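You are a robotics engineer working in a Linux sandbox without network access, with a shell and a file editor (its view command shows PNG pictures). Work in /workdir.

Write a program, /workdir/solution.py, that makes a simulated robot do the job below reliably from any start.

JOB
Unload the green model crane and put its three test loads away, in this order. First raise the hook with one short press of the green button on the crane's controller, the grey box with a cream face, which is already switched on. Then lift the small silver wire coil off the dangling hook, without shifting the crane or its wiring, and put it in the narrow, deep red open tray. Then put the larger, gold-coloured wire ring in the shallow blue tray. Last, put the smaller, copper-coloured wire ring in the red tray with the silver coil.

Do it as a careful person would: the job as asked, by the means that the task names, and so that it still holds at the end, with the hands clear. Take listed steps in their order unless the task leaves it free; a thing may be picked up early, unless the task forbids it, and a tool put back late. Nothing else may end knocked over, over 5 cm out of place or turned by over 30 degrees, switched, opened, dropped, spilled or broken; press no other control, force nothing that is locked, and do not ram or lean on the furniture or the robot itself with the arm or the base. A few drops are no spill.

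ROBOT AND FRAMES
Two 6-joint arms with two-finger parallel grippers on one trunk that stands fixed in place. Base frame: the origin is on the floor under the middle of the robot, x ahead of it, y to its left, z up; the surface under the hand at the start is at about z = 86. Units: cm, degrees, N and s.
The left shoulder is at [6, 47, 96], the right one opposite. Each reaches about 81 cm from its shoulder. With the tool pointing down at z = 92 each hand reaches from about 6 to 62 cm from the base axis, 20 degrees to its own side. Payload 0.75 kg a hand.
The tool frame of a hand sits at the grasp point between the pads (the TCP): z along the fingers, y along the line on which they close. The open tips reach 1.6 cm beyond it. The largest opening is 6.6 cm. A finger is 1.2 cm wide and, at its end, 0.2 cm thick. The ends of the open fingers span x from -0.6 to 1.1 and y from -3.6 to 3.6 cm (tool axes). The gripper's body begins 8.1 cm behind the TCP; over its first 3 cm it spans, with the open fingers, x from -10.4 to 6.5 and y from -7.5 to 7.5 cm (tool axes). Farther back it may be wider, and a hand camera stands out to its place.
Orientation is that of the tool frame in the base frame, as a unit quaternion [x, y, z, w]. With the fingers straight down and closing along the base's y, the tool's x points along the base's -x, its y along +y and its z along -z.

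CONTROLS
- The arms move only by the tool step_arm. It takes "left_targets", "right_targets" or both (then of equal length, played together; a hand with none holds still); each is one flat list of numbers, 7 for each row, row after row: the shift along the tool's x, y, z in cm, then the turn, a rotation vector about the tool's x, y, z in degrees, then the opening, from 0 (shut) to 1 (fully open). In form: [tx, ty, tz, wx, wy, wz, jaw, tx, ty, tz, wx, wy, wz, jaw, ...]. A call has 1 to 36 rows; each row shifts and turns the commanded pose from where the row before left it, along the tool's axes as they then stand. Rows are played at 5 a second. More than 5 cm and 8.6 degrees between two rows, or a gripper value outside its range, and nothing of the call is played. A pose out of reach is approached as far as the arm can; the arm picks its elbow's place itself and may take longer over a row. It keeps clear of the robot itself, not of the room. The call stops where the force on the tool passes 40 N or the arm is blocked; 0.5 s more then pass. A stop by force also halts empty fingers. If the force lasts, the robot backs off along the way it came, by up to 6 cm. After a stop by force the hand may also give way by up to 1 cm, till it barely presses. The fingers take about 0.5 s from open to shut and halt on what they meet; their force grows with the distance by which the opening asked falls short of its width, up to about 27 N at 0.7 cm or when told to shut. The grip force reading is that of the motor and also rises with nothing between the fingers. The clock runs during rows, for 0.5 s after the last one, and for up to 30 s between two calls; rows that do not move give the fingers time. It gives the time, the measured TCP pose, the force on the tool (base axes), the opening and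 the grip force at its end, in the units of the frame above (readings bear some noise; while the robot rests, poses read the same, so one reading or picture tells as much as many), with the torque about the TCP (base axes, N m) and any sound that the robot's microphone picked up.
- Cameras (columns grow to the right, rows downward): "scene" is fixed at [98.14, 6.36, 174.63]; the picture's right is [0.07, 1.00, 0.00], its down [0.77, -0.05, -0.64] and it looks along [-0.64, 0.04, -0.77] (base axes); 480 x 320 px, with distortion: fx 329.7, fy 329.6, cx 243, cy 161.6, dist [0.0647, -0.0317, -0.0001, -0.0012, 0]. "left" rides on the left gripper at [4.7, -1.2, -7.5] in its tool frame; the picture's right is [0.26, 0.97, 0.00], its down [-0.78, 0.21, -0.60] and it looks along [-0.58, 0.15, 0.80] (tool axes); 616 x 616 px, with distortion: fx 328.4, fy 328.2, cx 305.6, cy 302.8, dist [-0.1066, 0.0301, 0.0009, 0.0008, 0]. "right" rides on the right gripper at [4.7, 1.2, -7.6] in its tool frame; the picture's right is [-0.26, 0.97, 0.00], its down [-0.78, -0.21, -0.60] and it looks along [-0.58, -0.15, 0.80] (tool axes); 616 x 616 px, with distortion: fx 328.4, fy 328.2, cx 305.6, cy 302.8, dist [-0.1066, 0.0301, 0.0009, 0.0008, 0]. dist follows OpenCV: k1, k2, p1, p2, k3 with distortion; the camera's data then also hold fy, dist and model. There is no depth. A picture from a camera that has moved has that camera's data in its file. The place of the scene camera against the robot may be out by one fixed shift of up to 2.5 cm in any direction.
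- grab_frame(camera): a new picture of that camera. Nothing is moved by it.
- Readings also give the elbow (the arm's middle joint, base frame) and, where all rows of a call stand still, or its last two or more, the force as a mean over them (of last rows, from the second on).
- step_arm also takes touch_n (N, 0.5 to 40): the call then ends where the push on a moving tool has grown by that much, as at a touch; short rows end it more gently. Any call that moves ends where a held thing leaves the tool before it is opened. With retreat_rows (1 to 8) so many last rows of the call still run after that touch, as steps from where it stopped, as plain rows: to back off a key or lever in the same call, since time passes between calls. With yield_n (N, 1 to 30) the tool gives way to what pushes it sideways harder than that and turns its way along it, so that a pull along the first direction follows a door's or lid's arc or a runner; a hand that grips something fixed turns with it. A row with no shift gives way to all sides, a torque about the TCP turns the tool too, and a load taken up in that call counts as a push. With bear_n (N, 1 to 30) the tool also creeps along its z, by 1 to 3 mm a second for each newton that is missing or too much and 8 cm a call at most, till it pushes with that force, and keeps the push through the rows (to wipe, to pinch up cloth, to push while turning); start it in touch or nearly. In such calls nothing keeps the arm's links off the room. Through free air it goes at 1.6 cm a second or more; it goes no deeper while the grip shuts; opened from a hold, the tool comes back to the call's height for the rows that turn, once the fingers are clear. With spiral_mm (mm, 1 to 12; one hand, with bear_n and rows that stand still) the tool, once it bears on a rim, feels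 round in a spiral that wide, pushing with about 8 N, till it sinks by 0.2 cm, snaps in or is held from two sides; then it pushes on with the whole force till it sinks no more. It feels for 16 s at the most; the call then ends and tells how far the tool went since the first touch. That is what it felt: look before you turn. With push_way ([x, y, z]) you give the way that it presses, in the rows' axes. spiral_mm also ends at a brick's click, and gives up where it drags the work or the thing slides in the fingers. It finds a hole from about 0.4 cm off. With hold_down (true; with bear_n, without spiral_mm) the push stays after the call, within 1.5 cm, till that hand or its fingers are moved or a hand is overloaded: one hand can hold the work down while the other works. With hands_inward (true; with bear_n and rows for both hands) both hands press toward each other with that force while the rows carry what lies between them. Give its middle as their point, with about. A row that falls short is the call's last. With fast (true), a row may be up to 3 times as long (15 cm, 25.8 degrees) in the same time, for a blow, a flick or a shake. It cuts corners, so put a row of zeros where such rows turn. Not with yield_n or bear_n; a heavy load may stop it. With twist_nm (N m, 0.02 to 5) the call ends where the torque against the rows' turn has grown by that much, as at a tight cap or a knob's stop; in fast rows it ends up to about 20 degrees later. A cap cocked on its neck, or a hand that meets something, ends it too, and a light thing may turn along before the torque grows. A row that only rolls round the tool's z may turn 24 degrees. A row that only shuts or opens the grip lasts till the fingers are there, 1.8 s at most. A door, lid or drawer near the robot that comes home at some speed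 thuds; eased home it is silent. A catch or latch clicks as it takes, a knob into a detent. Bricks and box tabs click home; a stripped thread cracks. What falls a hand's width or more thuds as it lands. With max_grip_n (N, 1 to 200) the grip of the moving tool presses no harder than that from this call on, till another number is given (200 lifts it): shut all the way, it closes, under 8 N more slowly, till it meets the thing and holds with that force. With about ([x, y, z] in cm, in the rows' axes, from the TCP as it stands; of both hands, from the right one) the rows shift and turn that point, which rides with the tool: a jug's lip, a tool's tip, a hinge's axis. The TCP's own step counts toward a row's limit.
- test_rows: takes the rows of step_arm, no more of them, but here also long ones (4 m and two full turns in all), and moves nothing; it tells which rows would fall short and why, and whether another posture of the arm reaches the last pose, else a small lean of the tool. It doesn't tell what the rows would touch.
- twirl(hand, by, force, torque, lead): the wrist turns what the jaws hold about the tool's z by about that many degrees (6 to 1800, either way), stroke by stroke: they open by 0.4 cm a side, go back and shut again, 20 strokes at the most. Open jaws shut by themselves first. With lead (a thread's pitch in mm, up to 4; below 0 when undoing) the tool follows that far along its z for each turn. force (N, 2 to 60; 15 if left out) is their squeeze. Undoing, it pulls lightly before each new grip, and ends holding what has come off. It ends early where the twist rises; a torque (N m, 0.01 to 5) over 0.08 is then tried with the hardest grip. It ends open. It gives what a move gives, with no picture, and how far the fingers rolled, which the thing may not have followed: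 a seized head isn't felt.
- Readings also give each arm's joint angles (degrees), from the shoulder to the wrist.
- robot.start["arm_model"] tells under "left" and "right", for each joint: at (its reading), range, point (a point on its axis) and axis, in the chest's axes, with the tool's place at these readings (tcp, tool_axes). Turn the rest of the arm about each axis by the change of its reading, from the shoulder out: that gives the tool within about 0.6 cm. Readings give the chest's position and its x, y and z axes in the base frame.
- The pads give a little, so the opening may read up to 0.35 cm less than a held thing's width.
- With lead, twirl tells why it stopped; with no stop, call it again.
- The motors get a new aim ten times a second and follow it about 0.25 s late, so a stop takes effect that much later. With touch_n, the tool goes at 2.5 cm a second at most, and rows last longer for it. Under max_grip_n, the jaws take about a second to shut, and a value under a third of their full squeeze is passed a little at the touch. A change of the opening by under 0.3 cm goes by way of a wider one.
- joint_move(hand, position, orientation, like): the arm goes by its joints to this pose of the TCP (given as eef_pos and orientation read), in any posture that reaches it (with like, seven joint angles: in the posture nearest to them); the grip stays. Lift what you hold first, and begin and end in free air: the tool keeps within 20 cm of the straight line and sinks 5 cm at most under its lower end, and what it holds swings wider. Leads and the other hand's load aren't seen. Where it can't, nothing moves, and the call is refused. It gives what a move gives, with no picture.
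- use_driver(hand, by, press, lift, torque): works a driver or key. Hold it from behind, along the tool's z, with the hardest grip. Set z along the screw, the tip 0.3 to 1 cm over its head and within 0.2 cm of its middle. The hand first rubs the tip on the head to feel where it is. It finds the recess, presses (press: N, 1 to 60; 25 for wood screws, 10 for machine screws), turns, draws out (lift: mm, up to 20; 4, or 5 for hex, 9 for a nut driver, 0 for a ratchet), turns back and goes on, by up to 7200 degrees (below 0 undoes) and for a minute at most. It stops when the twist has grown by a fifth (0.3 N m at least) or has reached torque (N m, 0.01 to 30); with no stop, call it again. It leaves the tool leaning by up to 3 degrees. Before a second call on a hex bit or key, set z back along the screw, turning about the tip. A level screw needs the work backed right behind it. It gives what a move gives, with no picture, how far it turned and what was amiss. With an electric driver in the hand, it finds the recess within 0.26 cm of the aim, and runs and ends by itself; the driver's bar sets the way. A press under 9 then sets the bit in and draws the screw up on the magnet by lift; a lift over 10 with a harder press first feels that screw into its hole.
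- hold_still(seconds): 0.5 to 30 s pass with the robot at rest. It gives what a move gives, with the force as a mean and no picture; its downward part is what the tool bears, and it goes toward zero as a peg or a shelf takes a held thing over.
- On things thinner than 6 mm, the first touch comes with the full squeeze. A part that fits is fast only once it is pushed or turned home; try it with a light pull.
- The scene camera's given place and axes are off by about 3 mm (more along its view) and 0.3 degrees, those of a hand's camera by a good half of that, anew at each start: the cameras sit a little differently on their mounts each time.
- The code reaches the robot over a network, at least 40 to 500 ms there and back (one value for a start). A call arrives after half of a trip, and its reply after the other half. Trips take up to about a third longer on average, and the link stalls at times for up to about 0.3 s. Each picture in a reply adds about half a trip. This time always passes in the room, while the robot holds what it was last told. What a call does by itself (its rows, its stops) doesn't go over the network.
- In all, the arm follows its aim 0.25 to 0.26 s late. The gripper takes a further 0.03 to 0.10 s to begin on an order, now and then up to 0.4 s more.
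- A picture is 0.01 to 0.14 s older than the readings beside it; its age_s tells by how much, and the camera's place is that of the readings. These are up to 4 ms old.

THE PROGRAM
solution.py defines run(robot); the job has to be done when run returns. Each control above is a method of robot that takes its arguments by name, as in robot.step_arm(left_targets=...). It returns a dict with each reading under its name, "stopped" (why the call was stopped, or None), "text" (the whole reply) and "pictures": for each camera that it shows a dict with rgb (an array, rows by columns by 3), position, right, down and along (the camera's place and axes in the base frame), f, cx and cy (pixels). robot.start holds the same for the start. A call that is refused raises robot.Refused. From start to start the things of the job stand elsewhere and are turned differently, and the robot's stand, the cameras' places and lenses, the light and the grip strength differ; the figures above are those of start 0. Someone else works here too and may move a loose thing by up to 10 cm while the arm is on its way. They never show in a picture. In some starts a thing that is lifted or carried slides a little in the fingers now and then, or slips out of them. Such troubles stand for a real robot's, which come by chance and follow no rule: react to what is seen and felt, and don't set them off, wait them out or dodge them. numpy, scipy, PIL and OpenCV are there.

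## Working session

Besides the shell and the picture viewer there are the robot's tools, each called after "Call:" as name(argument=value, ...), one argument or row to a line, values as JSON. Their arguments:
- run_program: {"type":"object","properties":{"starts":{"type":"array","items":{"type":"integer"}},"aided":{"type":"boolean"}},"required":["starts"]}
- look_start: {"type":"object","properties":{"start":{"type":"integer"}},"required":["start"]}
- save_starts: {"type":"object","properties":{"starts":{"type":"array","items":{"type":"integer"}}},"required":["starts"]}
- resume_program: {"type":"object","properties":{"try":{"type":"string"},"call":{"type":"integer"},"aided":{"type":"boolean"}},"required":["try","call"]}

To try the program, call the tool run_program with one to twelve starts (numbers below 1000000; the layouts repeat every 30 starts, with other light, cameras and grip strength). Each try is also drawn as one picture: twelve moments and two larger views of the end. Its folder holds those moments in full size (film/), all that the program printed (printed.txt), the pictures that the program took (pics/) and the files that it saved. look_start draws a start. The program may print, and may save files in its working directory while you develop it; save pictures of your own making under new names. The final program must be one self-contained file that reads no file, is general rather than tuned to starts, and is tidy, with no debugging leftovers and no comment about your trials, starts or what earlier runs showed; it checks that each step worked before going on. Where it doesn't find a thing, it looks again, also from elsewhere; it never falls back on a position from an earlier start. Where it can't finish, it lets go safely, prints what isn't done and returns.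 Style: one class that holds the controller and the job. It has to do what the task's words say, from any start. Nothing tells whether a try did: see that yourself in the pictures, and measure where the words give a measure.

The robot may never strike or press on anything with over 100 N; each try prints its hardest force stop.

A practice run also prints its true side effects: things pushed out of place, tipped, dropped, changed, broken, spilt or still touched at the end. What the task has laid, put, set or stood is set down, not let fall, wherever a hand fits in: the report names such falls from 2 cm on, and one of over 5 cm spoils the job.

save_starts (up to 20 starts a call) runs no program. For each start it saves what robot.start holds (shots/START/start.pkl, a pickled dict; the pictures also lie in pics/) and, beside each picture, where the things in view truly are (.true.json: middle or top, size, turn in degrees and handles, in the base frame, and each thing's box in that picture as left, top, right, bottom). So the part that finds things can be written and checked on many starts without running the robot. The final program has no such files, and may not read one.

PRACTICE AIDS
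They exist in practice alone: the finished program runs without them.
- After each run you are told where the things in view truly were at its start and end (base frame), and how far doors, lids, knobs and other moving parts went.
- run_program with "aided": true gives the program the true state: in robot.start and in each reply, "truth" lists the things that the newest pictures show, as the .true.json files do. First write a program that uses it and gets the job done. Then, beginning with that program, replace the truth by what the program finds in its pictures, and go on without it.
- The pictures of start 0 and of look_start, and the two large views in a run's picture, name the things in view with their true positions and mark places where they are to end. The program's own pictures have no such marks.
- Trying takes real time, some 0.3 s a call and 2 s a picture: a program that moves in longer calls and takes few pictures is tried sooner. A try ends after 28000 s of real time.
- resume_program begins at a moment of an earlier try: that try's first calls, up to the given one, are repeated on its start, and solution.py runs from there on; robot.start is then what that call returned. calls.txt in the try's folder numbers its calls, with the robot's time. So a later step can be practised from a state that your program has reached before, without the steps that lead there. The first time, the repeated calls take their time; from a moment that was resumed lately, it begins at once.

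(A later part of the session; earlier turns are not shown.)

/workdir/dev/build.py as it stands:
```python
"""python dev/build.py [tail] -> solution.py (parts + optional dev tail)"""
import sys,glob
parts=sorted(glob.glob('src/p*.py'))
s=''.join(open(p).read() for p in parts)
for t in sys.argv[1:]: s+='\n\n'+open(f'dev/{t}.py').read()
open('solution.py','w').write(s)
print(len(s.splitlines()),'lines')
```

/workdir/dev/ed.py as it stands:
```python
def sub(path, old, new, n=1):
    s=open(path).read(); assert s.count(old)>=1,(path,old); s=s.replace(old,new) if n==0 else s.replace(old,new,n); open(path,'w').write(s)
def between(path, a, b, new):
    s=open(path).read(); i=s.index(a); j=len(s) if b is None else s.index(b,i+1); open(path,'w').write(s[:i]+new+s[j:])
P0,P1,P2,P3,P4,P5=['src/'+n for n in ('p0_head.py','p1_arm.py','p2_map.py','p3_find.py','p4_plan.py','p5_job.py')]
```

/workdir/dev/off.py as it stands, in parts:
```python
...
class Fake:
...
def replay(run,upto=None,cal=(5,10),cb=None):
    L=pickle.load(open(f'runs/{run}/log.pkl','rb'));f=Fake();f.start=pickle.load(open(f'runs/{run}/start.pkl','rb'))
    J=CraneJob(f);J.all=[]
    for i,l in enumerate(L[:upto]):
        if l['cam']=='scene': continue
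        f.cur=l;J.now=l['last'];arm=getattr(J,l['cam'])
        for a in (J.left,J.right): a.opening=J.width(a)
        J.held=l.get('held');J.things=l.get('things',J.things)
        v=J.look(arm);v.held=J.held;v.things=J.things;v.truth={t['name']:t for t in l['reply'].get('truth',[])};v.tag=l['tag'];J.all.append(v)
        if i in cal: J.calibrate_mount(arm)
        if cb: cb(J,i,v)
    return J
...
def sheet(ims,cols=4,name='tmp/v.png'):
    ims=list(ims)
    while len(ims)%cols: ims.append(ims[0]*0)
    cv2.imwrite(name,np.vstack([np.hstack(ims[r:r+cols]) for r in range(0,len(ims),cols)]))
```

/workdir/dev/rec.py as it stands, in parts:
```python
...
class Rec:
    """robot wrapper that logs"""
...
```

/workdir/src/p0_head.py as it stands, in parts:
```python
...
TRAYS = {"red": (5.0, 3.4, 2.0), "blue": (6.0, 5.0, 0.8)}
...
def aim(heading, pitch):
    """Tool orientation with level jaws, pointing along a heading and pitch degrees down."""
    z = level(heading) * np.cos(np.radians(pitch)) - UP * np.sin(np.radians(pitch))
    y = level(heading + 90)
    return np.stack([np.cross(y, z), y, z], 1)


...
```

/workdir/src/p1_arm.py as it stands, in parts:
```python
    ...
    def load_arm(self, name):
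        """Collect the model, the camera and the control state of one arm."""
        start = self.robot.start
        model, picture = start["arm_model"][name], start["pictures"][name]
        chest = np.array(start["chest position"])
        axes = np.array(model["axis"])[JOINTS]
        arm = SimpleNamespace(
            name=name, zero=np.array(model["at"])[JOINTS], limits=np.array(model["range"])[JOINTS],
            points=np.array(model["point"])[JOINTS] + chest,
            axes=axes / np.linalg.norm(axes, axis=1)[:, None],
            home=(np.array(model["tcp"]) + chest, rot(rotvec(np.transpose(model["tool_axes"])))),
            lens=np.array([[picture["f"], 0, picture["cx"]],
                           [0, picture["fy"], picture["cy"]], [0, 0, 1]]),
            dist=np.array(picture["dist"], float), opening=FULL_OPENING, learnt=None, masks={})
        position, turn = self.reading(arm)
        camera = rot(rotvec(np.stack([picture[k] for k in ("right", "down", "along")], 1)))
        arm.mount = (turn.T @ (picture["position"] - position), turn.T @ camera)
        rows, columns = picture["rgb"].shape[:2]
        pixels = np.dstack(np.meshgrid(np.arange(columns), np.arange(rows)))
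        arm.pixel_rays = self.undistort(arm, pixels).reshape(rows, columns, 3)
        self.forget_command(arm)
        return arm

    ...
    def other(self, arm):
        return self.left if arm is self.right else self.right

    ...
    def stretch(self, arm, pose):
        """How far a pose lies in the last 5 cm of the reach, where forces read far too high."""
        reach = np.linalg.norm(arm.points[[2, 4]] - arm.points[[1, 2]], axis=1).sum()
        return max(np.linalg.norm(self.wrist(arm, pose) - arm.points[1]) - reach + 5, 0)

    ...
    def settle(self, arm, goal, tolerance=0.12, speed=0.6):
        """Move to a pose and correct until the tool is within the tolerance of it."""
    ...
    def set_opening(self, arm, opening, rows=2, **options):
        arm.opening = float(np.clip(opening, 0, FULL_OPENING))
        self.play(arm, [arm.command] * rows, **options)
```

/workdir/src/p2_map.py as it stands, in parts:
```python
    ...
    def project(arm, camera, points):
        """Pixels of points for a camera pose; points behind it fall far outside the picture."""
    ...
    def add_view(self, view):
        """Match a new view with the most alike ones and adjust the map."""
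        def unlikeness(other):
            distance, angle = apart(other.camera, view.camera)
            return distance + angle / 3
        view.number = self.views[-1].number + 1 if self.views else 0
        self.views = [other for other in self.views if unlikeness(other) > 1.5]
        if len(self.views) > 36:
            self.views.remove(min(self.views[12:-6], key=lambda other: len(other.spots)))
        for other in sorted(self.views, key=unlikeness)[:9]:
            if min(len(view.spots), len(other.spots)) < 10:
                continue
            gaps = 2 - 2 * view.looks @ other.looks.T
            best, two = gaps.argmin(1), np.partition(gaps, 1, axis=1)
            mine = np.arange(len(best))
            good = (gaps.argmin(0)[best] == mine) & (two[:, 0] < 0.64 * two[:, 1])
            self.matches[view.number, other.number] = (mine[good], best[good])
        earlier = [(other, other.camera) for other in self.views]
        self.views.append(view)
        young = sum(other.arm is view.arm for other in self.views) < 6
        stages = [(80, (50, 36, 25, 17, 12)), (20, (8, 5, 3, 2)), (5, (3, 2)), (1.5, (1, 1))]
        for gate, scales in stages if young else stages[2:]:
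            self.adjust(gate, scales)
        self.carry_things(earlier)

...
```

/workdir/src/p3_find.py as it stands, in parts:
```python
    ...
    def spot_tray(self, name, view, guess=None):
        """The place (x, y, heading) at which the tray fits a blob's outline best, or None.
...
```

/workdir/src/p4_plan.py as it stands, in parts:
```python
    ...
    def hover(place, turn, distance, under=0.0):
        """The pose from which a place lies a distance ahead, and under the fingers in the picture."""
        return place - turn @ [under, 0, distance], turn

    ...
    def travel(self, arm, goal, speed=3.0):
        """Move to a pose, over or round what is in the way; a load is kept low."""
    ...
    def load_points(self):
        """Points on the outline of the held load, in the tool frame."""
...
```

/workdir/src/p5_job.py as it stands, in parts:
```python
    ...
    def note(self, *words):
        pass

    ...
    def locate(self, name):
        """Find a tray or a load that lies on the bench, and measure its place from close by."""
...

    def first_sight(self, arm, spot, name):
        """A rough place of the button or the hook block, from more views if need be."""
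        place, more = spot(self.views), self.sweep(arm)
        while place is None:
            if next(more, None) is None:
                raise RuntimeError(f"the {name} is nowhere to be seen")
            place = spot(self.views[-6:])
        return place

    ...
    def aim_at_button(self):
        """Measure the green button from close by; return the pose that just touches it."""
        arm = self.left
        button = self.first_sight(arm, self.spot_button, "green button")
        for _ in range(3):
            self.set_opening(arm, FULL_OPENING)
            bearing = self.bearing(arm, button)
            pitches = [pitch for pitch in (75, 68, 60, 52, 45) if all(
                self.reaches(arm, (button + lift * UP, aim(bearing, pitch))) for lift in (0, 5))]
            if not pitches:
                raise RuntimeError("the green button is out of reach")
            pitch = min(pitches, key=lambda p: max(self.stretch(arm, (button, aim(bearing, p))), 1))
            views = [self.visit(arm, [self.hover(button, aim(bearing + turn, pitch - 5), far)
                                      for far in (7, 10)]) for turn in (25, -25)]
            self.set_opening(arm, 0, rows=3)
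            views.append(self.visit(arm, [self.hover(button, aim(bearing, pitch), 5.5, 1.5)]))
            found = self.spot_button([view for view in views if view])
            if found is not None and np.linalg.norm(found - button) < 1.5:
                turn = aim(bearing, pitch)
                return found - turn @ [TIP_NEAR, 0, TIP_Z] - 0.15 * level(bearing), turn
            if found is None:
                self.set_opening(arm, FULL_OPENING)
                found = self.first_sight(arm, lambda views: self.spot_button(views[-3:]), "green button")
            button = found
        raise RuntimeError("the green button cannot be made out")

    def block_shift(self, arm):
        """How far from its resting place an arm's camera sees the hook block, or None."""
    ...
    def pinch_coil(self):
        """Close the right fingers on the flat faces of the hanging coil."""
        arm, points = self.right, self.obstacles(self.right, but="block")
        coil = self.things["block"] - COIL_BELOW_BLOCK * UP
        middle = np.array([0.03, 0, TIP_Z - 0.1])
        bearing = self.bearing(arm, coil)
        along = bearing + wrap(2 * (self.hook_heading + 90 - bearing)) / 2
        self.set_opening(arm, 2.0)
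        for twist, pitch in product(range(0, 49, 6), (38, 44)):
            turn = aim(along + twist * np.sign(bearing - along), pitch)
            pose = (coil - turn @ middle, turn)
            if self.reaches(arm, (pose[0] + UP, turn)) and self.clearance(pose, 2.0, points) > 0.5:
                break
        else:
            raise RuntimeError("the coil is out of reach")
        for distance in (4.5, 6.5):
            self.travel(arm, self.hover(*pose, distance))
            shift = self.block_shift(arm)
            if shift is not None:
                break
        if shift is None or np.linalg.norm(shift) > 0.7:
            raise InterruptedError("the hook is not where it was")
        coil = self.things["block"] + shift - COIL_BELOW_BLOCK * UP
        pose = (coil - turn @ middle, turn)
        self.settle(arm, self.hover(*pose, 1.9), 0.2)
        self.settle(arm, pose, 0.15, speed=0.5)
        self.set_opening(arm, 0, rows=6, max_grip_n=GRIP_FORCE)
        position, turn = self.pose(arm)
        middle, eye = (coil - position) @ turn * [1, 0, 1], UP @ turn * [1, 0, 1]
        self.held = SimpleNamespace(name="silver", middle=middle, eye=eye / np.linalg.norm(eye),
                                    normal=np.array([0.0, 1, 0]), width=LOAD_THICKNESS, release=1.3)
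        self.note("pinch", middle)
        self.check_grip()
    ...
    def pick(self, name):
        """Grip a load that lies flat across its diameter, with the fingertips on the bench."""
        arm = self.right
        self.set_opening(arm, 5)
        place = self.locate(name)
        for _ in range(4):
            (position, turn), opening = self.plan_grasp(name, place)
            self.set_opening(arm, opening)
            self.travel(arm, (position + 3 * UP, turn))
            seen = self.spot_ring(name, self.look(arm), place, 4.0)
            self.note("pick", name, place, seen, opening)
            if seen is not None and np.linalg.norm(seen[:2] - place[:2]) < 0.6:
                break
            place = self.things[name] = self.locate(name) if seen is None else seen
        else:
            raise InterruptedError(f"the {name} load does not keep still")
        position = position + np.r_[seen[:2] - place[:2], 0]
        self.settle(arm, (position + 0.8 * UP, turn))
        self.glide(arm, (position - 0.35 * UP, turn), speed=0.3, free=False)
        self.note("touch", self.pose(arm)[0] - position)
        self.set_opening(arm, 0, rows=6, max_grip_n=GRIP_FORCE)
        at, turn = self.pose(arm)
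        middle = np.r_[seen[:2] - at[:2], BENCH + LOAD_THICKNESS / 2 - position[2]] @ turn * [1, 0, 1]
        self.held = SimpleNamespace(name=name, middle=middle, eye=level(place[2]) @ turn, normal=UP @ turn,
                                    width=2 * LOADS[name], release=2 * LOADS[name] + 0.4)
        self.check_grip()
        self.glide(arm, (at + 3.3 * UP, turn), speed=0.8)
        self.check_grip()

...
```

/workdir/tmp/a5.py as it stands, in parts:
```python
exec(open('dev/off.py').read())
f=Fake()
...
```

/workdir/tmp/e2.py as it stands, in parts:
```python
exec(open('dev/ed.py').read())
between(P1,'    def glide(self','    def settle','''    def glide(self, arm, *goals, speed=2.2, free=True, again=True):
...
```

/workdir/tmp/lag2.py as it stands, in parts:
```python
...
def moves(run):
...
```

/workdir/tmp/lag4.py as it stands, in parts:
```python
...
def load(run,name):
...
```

```bash
cd /workdir; cat > tmp/a7.py <<'EOF'
import sys,glob,pickle,numpy as np
from scipy.spatial.transform import Rotation as R
np.set_printoptions(suppress=True,linewidth=170,precision=2)
for d in sorted(glob.glob('runs/01[46]_start*')):
    M=pickle.load(open(d+'/moves.pkl','rb'));s=d[5:]
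    for i,(tag,kw,r) in enumerate(M):
        if tag=='touch' and 'max_grip_n' in kw:
            ts=[{t['name']:t for t in M[k][2].get('truth',[])} for k in (i-2,i-1,i)]
            p=np.array(r['right_eef_pos']);T=R.from_quat(r['right_orientation']).as_matrix()
            n=min(('brass wire coil','copper wire coil'),key=lambda n:np.linalg.norm(np.array(ts[2][n]['centre'])-p) if n in ts[2] else 99)
            if all(n in t for t in ts):
                c=[np.array(t[n]['centre']) for t in ts]
                s+=f" | {n[:2]} {((c[1]-c[0])@T)[:2]} {((c[2]-c[1])@T)[:2]} turn {ts[2][n]['turn']-ts[0][n]['turn']:.0f} hand {((p-M[i-1][2]['right_eef_pos'])@T)}"
    print(s)
EOF
python tmp/a7.py
```

```text
Traceback (most recent call last):
  File "/workdir/tmp/a7.py", line 13, in <module>
    s+=f" | {n[:2]} {((c[1]-c[0])@T)[:2]} {((c[2]-c[1])@T)[:2]} turn {ts[2][n]['turn']-ts[0][n]['turn']:.0f} hand {((p-M[i-1][2]['right_eef_pos'])@T)}"
                                                                      ~~~~~~~~^^^^^^^^
KeyError: 'turn'
```

```bash
cd /workdir; python - <<'EOF'
import pickle
M=pickle.load(open('runs/016_start100/moves.pkl','rb'))
print([t for t in M[-20][2]['truth'] if 'coil' in t['name']])
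EOF
sed -i "s/ts\[2\]\[n\]\['turn'\]-ts\[0\]\[n\]\['turn'\]/ts[2][n].get('turned',0)-ts[0][n].get('turned',0)/" tmp/a7.py; python tmp/a7.py
```

```text
[{'name': 'solder coil', 'centre': [36.2, 5.2, 86.6], 'size': [2.0, 0.3, 2.5], 'yaw': -85.0, 'tilt': 90, 'foot_top_z': [86.4, 86.7]}, {'name': 'brass wire coil', 'centre': [31.2, -9.3, 86.6], 'size': [2.6, 0.3, 3.1], 'yaw': -71.0, 'tilt': 90, 'foot_top_z': [86.4, 86.7]}, {'name': 'copper wire coil', 'centre': [43.1, -20.1, 86.2], 'size': [2.2, 0.3, 2.7], 'yaw': 146.0, 'tilt': 90, 'foot_top_z': [86.0, 86.3]}]
014_start46 | br [0. 0.] [-0.06  0.08] turn 0 hand [0.   0.04 0.  ] | co [0. 0.] [0. 0.] turn 0 hand [-0.01  0.04 -0.01]
014_start60 | br [0. 0.] [0.04 0.5 ] turn 0 hand [0.02 0.4  0.02] | co [0. 0.] [-0.01  0.58] turn 0 hand [-0.    0.68  0.01]
014_start62
014_start65 | br [0. 0.] [-0.01 -0.36] turn 0 hand [-0.05 -0.39  0.01] | co [0. 0.] [-0.06  0.08] turn 0 hand [-0.13  0.14  0.  ]
014_start66 | br [0. 0.] [-0.05 -0.31] turn 0 hand [ 0.03 -0.21  0.01] | co [0. 0.] [-0.07  0.07] turn 0 hand [-0.06  0.08 -0.02]
014_start67 | br [0. 0.] [-0.1   0.57] turn 0 hand [-0.01  0.49  0.01] | co [0. 0.] [0.   0.64] turn 0 hand [ 0.01  0.65 -0.01]
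014_start69 | br [0. 0.] [-0.01  0.72] turn 0 hand [-0.03  0.61  0.02] | co [0. 0.] [-0.04  0.36] turn 0 hand [-0.02  0.47  0.01]
014_start74 | br [0. 0.] [0. 0.] turn 0 hand [-0.01  0.   -0.  ] | co [0. 0.] [0. 0.] turn 0 hand [-0.03 -0.05  0.  ]
014_start75 | br [0. 0.] [-0.04  0.22] turn 0 hand [-0.02  0.21  0.02] | co [0. 0.] [0.  0.5] turn 0 hand [ 0.01  0.46 -0.01]
014_start78
016_start100 | br [0. 0.] [0.01 0.64] turn 0 hand [0.01 0.51 0.  ] | co [0. 0.] [-0.05  0.58] turn 0 hand [-0.04  0.52 -0.  ] | co [0. 0.] [-0.04  0.19] turn 0 hand [0.01 0.06 0.01]
016_start109 | br [0. 0.] [0.03 0.5 ] turn 0 hand [0.02 0.49 0.03] | co [0. 0.] [-0.02  0.5 ] turn 0 hand [-0.02  0.41  0.01]
016_start87 | br [0. 0.] [0.02 0.5 ] turn 0 hand [-0.04  0.48 -0.02] | co [0. 0.] [0. 0.] turn 0 hand [ 0.   -0.02 -0.  ]
016_start88 | br [0. 0.] [-0.02  0.36] turn 0 hand [-0.    0.3   0.03] | co [0. 0.] [-0.01  0.36] turn 0 hand [-0.03  0.37  0.02]
016_start90 | br [0. 0.] [-0.05  0.08] turn 0 hand [ 0.01  0.1  -0.04] | co [0. 0.] [-0.03 -0.14] turn 0 hand [-0.03 -0.08  0.01]
016_start91 | br [0. 0.] [-0.02  0.36] turn 0 hand [-0.06  0.24  0.01] | co [0. 0.] [0. 0.] turn 0 hand [ 0.    0.06 -0.  ]
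016_start92 | br [0. 0.] [0. 0.] turn 0 hand [-0.05  0.06 -0.02] | co [0. 0.] [ 0.03 -0.22] turn 0 hand [ 0.01 -0.27  0.02]
016_start93 | br [0. 0.] [-0.06  0.08] turn 0 hand [ 0.01 -0.04  0.  ] | co [0. 0.] [-0.25  0.15] turn 0 hand [-0.05 -0.    0.02] | co [0. 0.] [-0.3   0.15] turn 0 hand [-0.04  0.16  0.02]
```

```bash
cd /workdir; cat > tmp/a8.py <<'EOF'
import sys,glob,pickle,numpy as np
from scipy.spatial.transform import Rotation as R
np.set_printoptions(suppress=True,linewidth=170,precision=1)
names={'silver':'solder coil','gold':'brass wire coil','copper':'copper wire coil'}
for d in sorted(sum([glob.glob(f'runs/{a}_start*') for a in sys.argv[1:]],[])):
    M=pickle.load(open(d+'/moves.pkl','rb'));s=d[5:];seg=[];segs=[]
    for tag,kw,r in M:
        if 'right_targets' not in kw: continue
        if 'max_grip_n' in kw: seg=[];segs.append(seg)
        if segs and kw['right_targets'][-1]==0 and r['right_gripper_width']>0.15:
            p=np.array(r['right_eef_pos']);T=R.from_quat(r['right_orientation']).as_matrix()
            ts=[t for t in r.get('truth',[]) if 'coil' in t['name'] and np.linalg.norm(np.array(t['centre'])-p)<4]
            if ts and (not seg or any(t['name']==seg[0][0] for t in ts)):
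                t=[t for t in ts if not seg or t['name']==seg[0][0]][0];seg.append((t['name'],(np.array(t['centre'])-p)@T,r['right_gripper_width'],t.get('tilt',0)))
    for seg in segs:
        if len(seg)>1:
            o=np.array([x[1] for x in seg]);w=np.array([x[2] for x in seg]);j=np.abs(np.diff(o,axis=0)).max(1)
            s+=f' | {seg[0][0][:2]} d{o[-1]-o[0]} j{j.max():.1f} w{np.ptp(w):.2f} t{seg[0][3]}>{seg[-1][3]}'
    print(s)
EOF
python tmp/a8.py 015 016
```

```text
015_start46 | so d[-0.2 -0.1  0.3] j0.3 w0.00 t0>58 | br d[-0.1  0.1  0.2] j0.2 w0.04 t90>96 | co d[ 0.3 -0.1  0. ] j0.4 w0.10 t90>76
015_start62 | so d[0.1 1.5 0.8] j1.6 w0.00 t0>56 | br d[ 0.2  0.  -0.1] j0.2 w0.00 t90>90 | co d[ 0.4 -0.1 -0.1] j0.5 w0.01 t90>90
015_start65 | so d[-0.  -0.1  0. ] j0.1 w0.05 t1>55 | br d[ 0.  -0.   0.2] j0.2 w0.00 t90>90 | co d[ 0.1 -0.2  0.1] j0.3 w0.00 t90>90
015_start78 | so d[-0.5 -1.2 -0.8] j1.2 w0.00 t0>54 | br d[ 0.  -0.1  0. ] j0.1 w0.03 t90>90 | co d[-0.   0.1  0. ] j0.1 w0.00 t90>90
015_start80 | so d[-0.9 -1.6 -0.2] j1.7 w0.00 t0>57 | br d[-0.2 -0.2  0.1] j0.2 w0.00 t90>90 | co d[-0.3  0.4  0.3] j0.4 w0.02 t90>84
015_start81 | so d[-0.9 -0.8 -0.4] j0.8 w0.00 t0>55 | br d[-0.3 -0.1  0. ] j0.3 w0.04 t90>90 | co d[-0.7 -0.8 -0.1] j0.7 w0.00 t90>81
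015_start82 | so d[0.9 1.4 0.6] j1.5 w0.00 t0>55 | br d[ 0.5  0.2 -0.1] j0.5 w0.02 t90>90 | co d[-0.8 -0.9 -0. ] j1.0 w0.00 t90>89
015_start83 | so d[-0.5 -1.  -0.3] j1.0 w0.00 t0>57 | br d[ 0.  -0.1  0. ] j0.1 w0.02 t90>90 | co d[-0.  -0.1  0.1] j0.1 w0.02 t90>90
015_start85 | so d[-0.2 -0.5 -0.4] j0.6 w0.00 t1>54 | br d[-0.  -0.1  0. ] j0.1 w0.00 t90>90 | co d[-0.  -0.   0.1] j0.1 w0.00 t90>96
015_start86 | so d[-0.2 -0.5  0.2] j0.4 w0.00 t1>48 | br d[-0.2 -0.2  0.1] j0.2 w0.02 t90>90 | co d[0.1 0.2 0.1] j0.2 w0.05 t90>96
016_start100 | so d[ 0.2  0.6 -0.2] j0.6 w0.03 t0>44 | br d[ 0.2 -0.1 -0.2] j0.2 w0.00 t90>90 | co d[-0. -0.  0.] j0.0 w0.03 t90>90 | co d[ 0.3 -0.1 -0.2] j0.3 w0.01 t90>84
016_start109 | so d[-0.3 -0.5 -0.3] j0.7 w0.00 t1>55 | br d[ 0.1 -0.1  0.1] j0.1 w0.01 t90>90 | co d[-0.  -0.1  0.1] j0.1 w0.01 t90>97
016_start87 | so d[-0.1 -0.4 -0.2] j0.5 w0.00 t1>54 | br d[-0.4 -0.1  0. ] j0.3 w0.04 t90>90 | co d[-0.3 -0.2  0.1] j0.2 w0.06 t90>93
016_start88 | so d[-0.4 -0.8  0.4] j1.1 w0.00 t0>57 | br d[-0.1  0.2  0.1] j0.2 w0.00 t90>95 | co d[-0.1 -0.1  0.1] j0.4 w0.04 t90>90
016_start90 | so d[ 0.2  0.2 -0.1] j0.2 w0.00 t1>54 | br d[ 0.  0. -0.] j0.1 w0.00 t90>90 | co d[ 0.  0. -0.] j0.1 w0.01 t90>90
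016_start91 | so d[-0.   0.3 -0.3] j0.3 w0.00 t0>56 | br d[ 0.3 -0.4  0. ] j0.4 w0.06 t90>90 | co d[-0.1 -0.2  0. ] j0.1 w0.03 t90>90
016_start92 | so d[0.2 1.5 0.6] j1.6 w0.00 t0>55 | br d[ 0.2  0.  -0.1] j0.2 w0.01 t90>90 | co d[ 0.3 -0.2 -0.1] j0.5 w0.03 t90>90
016_start93 | so d[0.  0.7 0.3] j0.8 w0.00 t1>56 | br d[-0.1 -0.  -0. ] j0.1 w0.02 t90>90 | co d[1.1 0.3 1.3] j1.3 w1.42 t94>90 | co d[0.1 0.1 0.1] j0.1 w0.03 t88>73
```

```bash
cd /workdir; cat > tmp/held.py <<'EOF'
exec(open('dev/off.py').read())
ims=[]
for run in sys.argv[1:]:
    L=pickle.load(open(f'runs/{run}/log.pkl','rb'));f=Fake();f.start=pickle.load(open(f'runs/{run}/start.pkl','rb'))
    J=replay(run,6);row=[]
    for l in L:
        if l['held'] is not None and l['cam']=='right':
            J.held=l['held'];arm=J.right
            px=J.project(arm,arm.mount,J.load_points());c=J.project(arm,arm.mount,np.array([0.3,0,1.4]))
            im=l['reply']['pictures']['right']['rgb'][:,:,::-1]
            x0,y0=int(c[0]-75),int(c[1]-75);im=cv2.resize(im[y0:y0+150,x0:x0+150],None,fx=1.5,fy=1.5,interpolation=cv2.INTER_CUBIC)
            for p in px[:48:2]: cv2.circle(im,(int((p[0]-x0)*1.5),int((p[1]-y0)*1.5)),1,(0,255,0),-1)
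            cv2.putText(im,run[9:]+' '+l['tag'][:7],(3,14),0,0.45,(255,0,0),1);row.append(im)
    row=row[-6:];ims+=row+[row[0]*0]*(6-len(row))
sheet(ims,6)
EOF
python tmp/held.py 013_start54 015_start83 016_start93 016_start100 015_start46
```

```text
Traceback (most recent call last):
  File "/workdir/tmp/held.py", line 7, in <module>
    if l['held'] is not None and l['cam']=='right':
       ~^^^^^^^^
KeyError: 'held'
```

View /workdir/tmp/v.png

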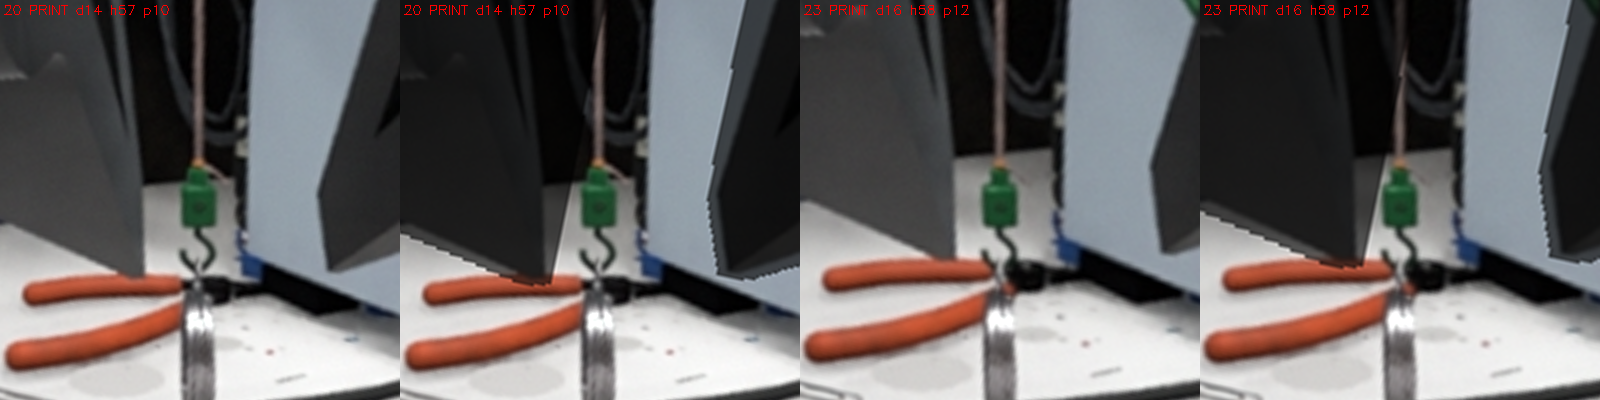

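```bash
cd /workdir; python tmp/held.py 015_start83 016_start93 016_start100 015_start46 015_start81
```

```text
(no output)
```

View /workdir/tmp/v.png

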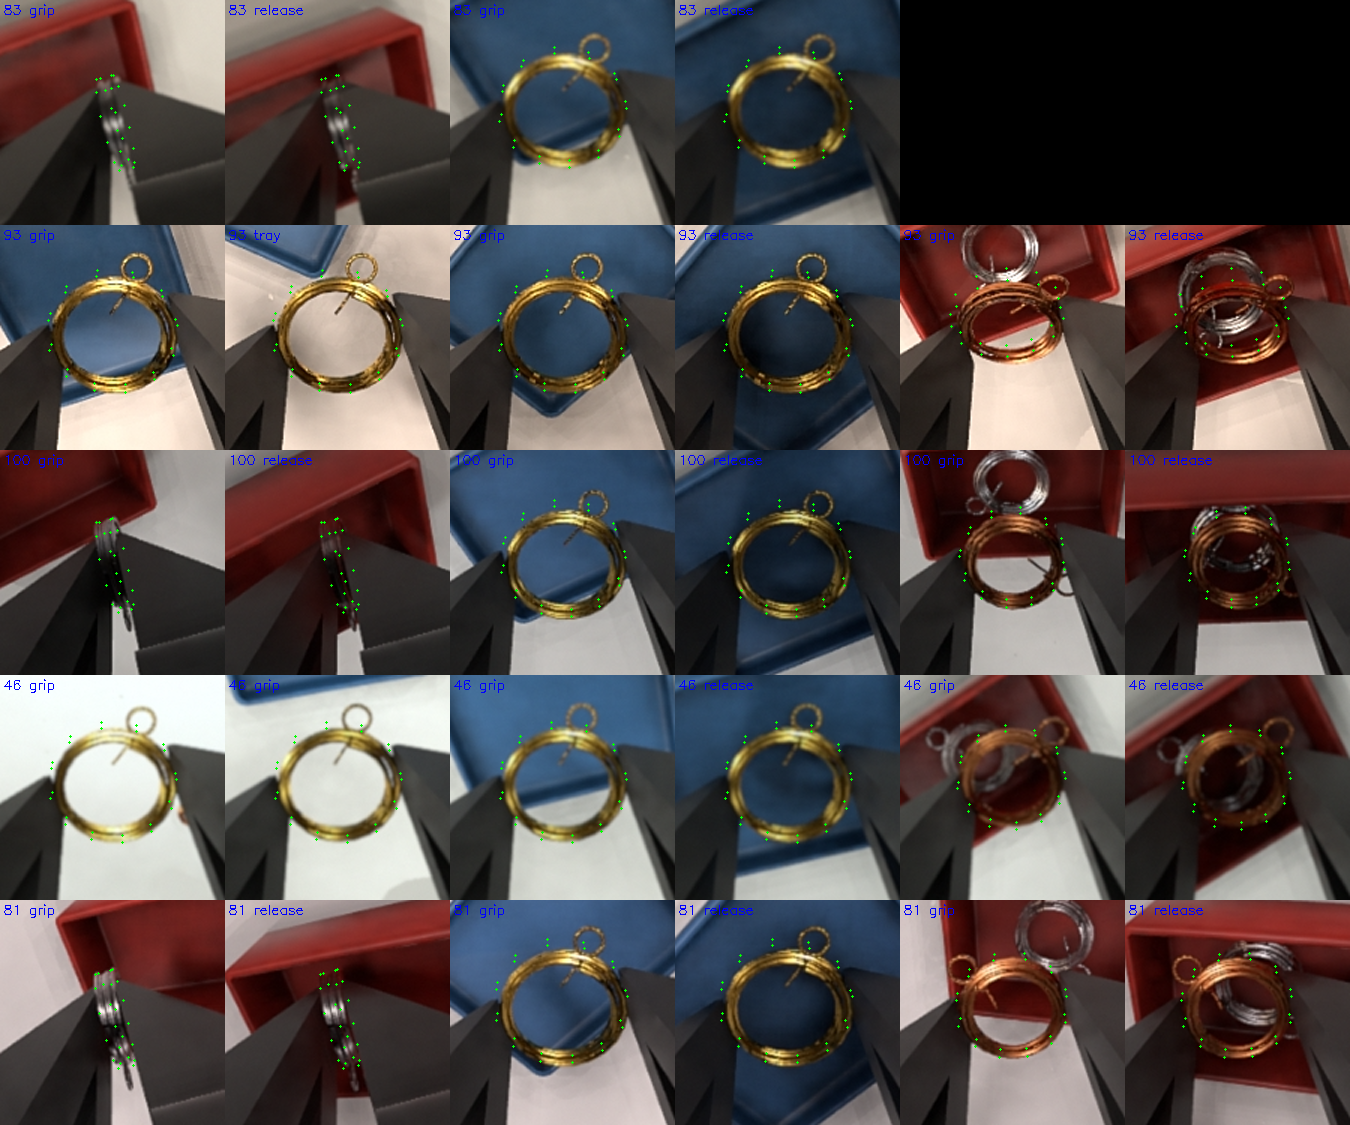

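```bash
cd /workdir; cat > tmp/e3.py <<'EOF'
exec(open('dev/ed.py').read())
sub(P2,'''            self.views.remove(min(self.views[12:-6], key=lambda other: len(other.spots)))''','''            del self.views[12 + np.argmin([len(other.spots) for other in self.views[12:-6]])]''')
sub(P5,'(75, 68, 60, 52, 45)','(70, 62, 54, 46)')
sub(P5,'key=lambda p: max(self.stretch(arm, (button, aim(bearing, p))), 1))','key=lambda pitch: self.stretch(arm, (button, aim(bearing, pitch))))')
sub(P5,'''        self.set_opening(arm, 2.0)
        for twist''','''        for twist''')
between(P5,'        for distance in (4.5, 6.5):','        if shift is None or np','''        self.travel(arm, self.hover(*pose, 4.5))
        shift = self.block_shift(arm)
''')
sub(P5,'''        self.settle(arm, self.hover(*pose, 1.9), 0.2)''','''        self.set_opening(arm, 2.0)
        self.settle(arm, self.hover(*pose, 1.9), 0.2)''')
sub(P5,'''        place = self.locate(name)
        for _ in range(4):
''','''        place = self.locate(name)
        for _ in range(4):
            self.notice_trays(self.views[-1])
''')
sub(P5,'''    def first_sight(''','''    def notice_trays(self, view):
        """Take note of a tray that shows in a view where none was known to be."""
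        for name in TRAYS:
            place, known = self.spot_tray(name, view), self.things.get(name)
            if place is not None and (known is None or np.linalg.norm(place[:2] - known[:2]) > 1.5):
                self.note("noticed", name, place, known)
                self.things[name] = place

    def first_sight(''')
EOF
python tmp/e3.py; cat > dev/slip.py <<'EOF'
# dev only: emulated slips, to practise the recovery
import os, re
class Slipper(Rec):
    plan = None   # (load name, tag, nth call with that tag, share of the rows)
    count = 0
    def step_arm(s, **kw):
        J = s.job
        if s.plan and J.held and J.held.name == s.plan[0] and s.tag == s.plan[1] and 'right_targets' in kw:
            s.count += 1
            if s.count == s.plan[2]:
                rows = np.reshape(kw['right_targets'], (-1, 7)); k = max(1, int(len(rows) * s.plan[3]))
                s.plan = None
                Rec.step_arm(s, right_targets=rows[:k].ravel().tolist())
                o = [0, 0, 0, 0, 0, 0, (J.held.width + 0.9) / 6.6]
                Rec.step_arm(s, right_targets=o * 4)
                r = Rec.step_arm(s, right_targets=[0] * 7 * 4)
                r = dict(r); r['stopped'] = 'emulated: the held thing left the tool'; s.last = r
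                return r
        return Rec.step_arm(s, **kw)
PLANS = [('silver', 'grip', 2, 0.9), ('silver', 'unhook', 1, 0.9), ('silver', 'release', 1, 0.3), ('silver', 'release', 1, 0.6),
         ('silver', 'grip', 1, 0.2), ('copper', 'release', 1, 0.7)]
def Rec_(robot, R=Slipper):
    r = R(robot)
    k = int(abs(robot.start['left_eef_pos'][0]) * 100)
    r.plan = PLANS[k % len(PLANS)]; print('PLAN', r.plan, os.getcwd(), end='\n')
    return r
EOF
python dev/build.py rec slip ex9
```

```text
1487 lines
```

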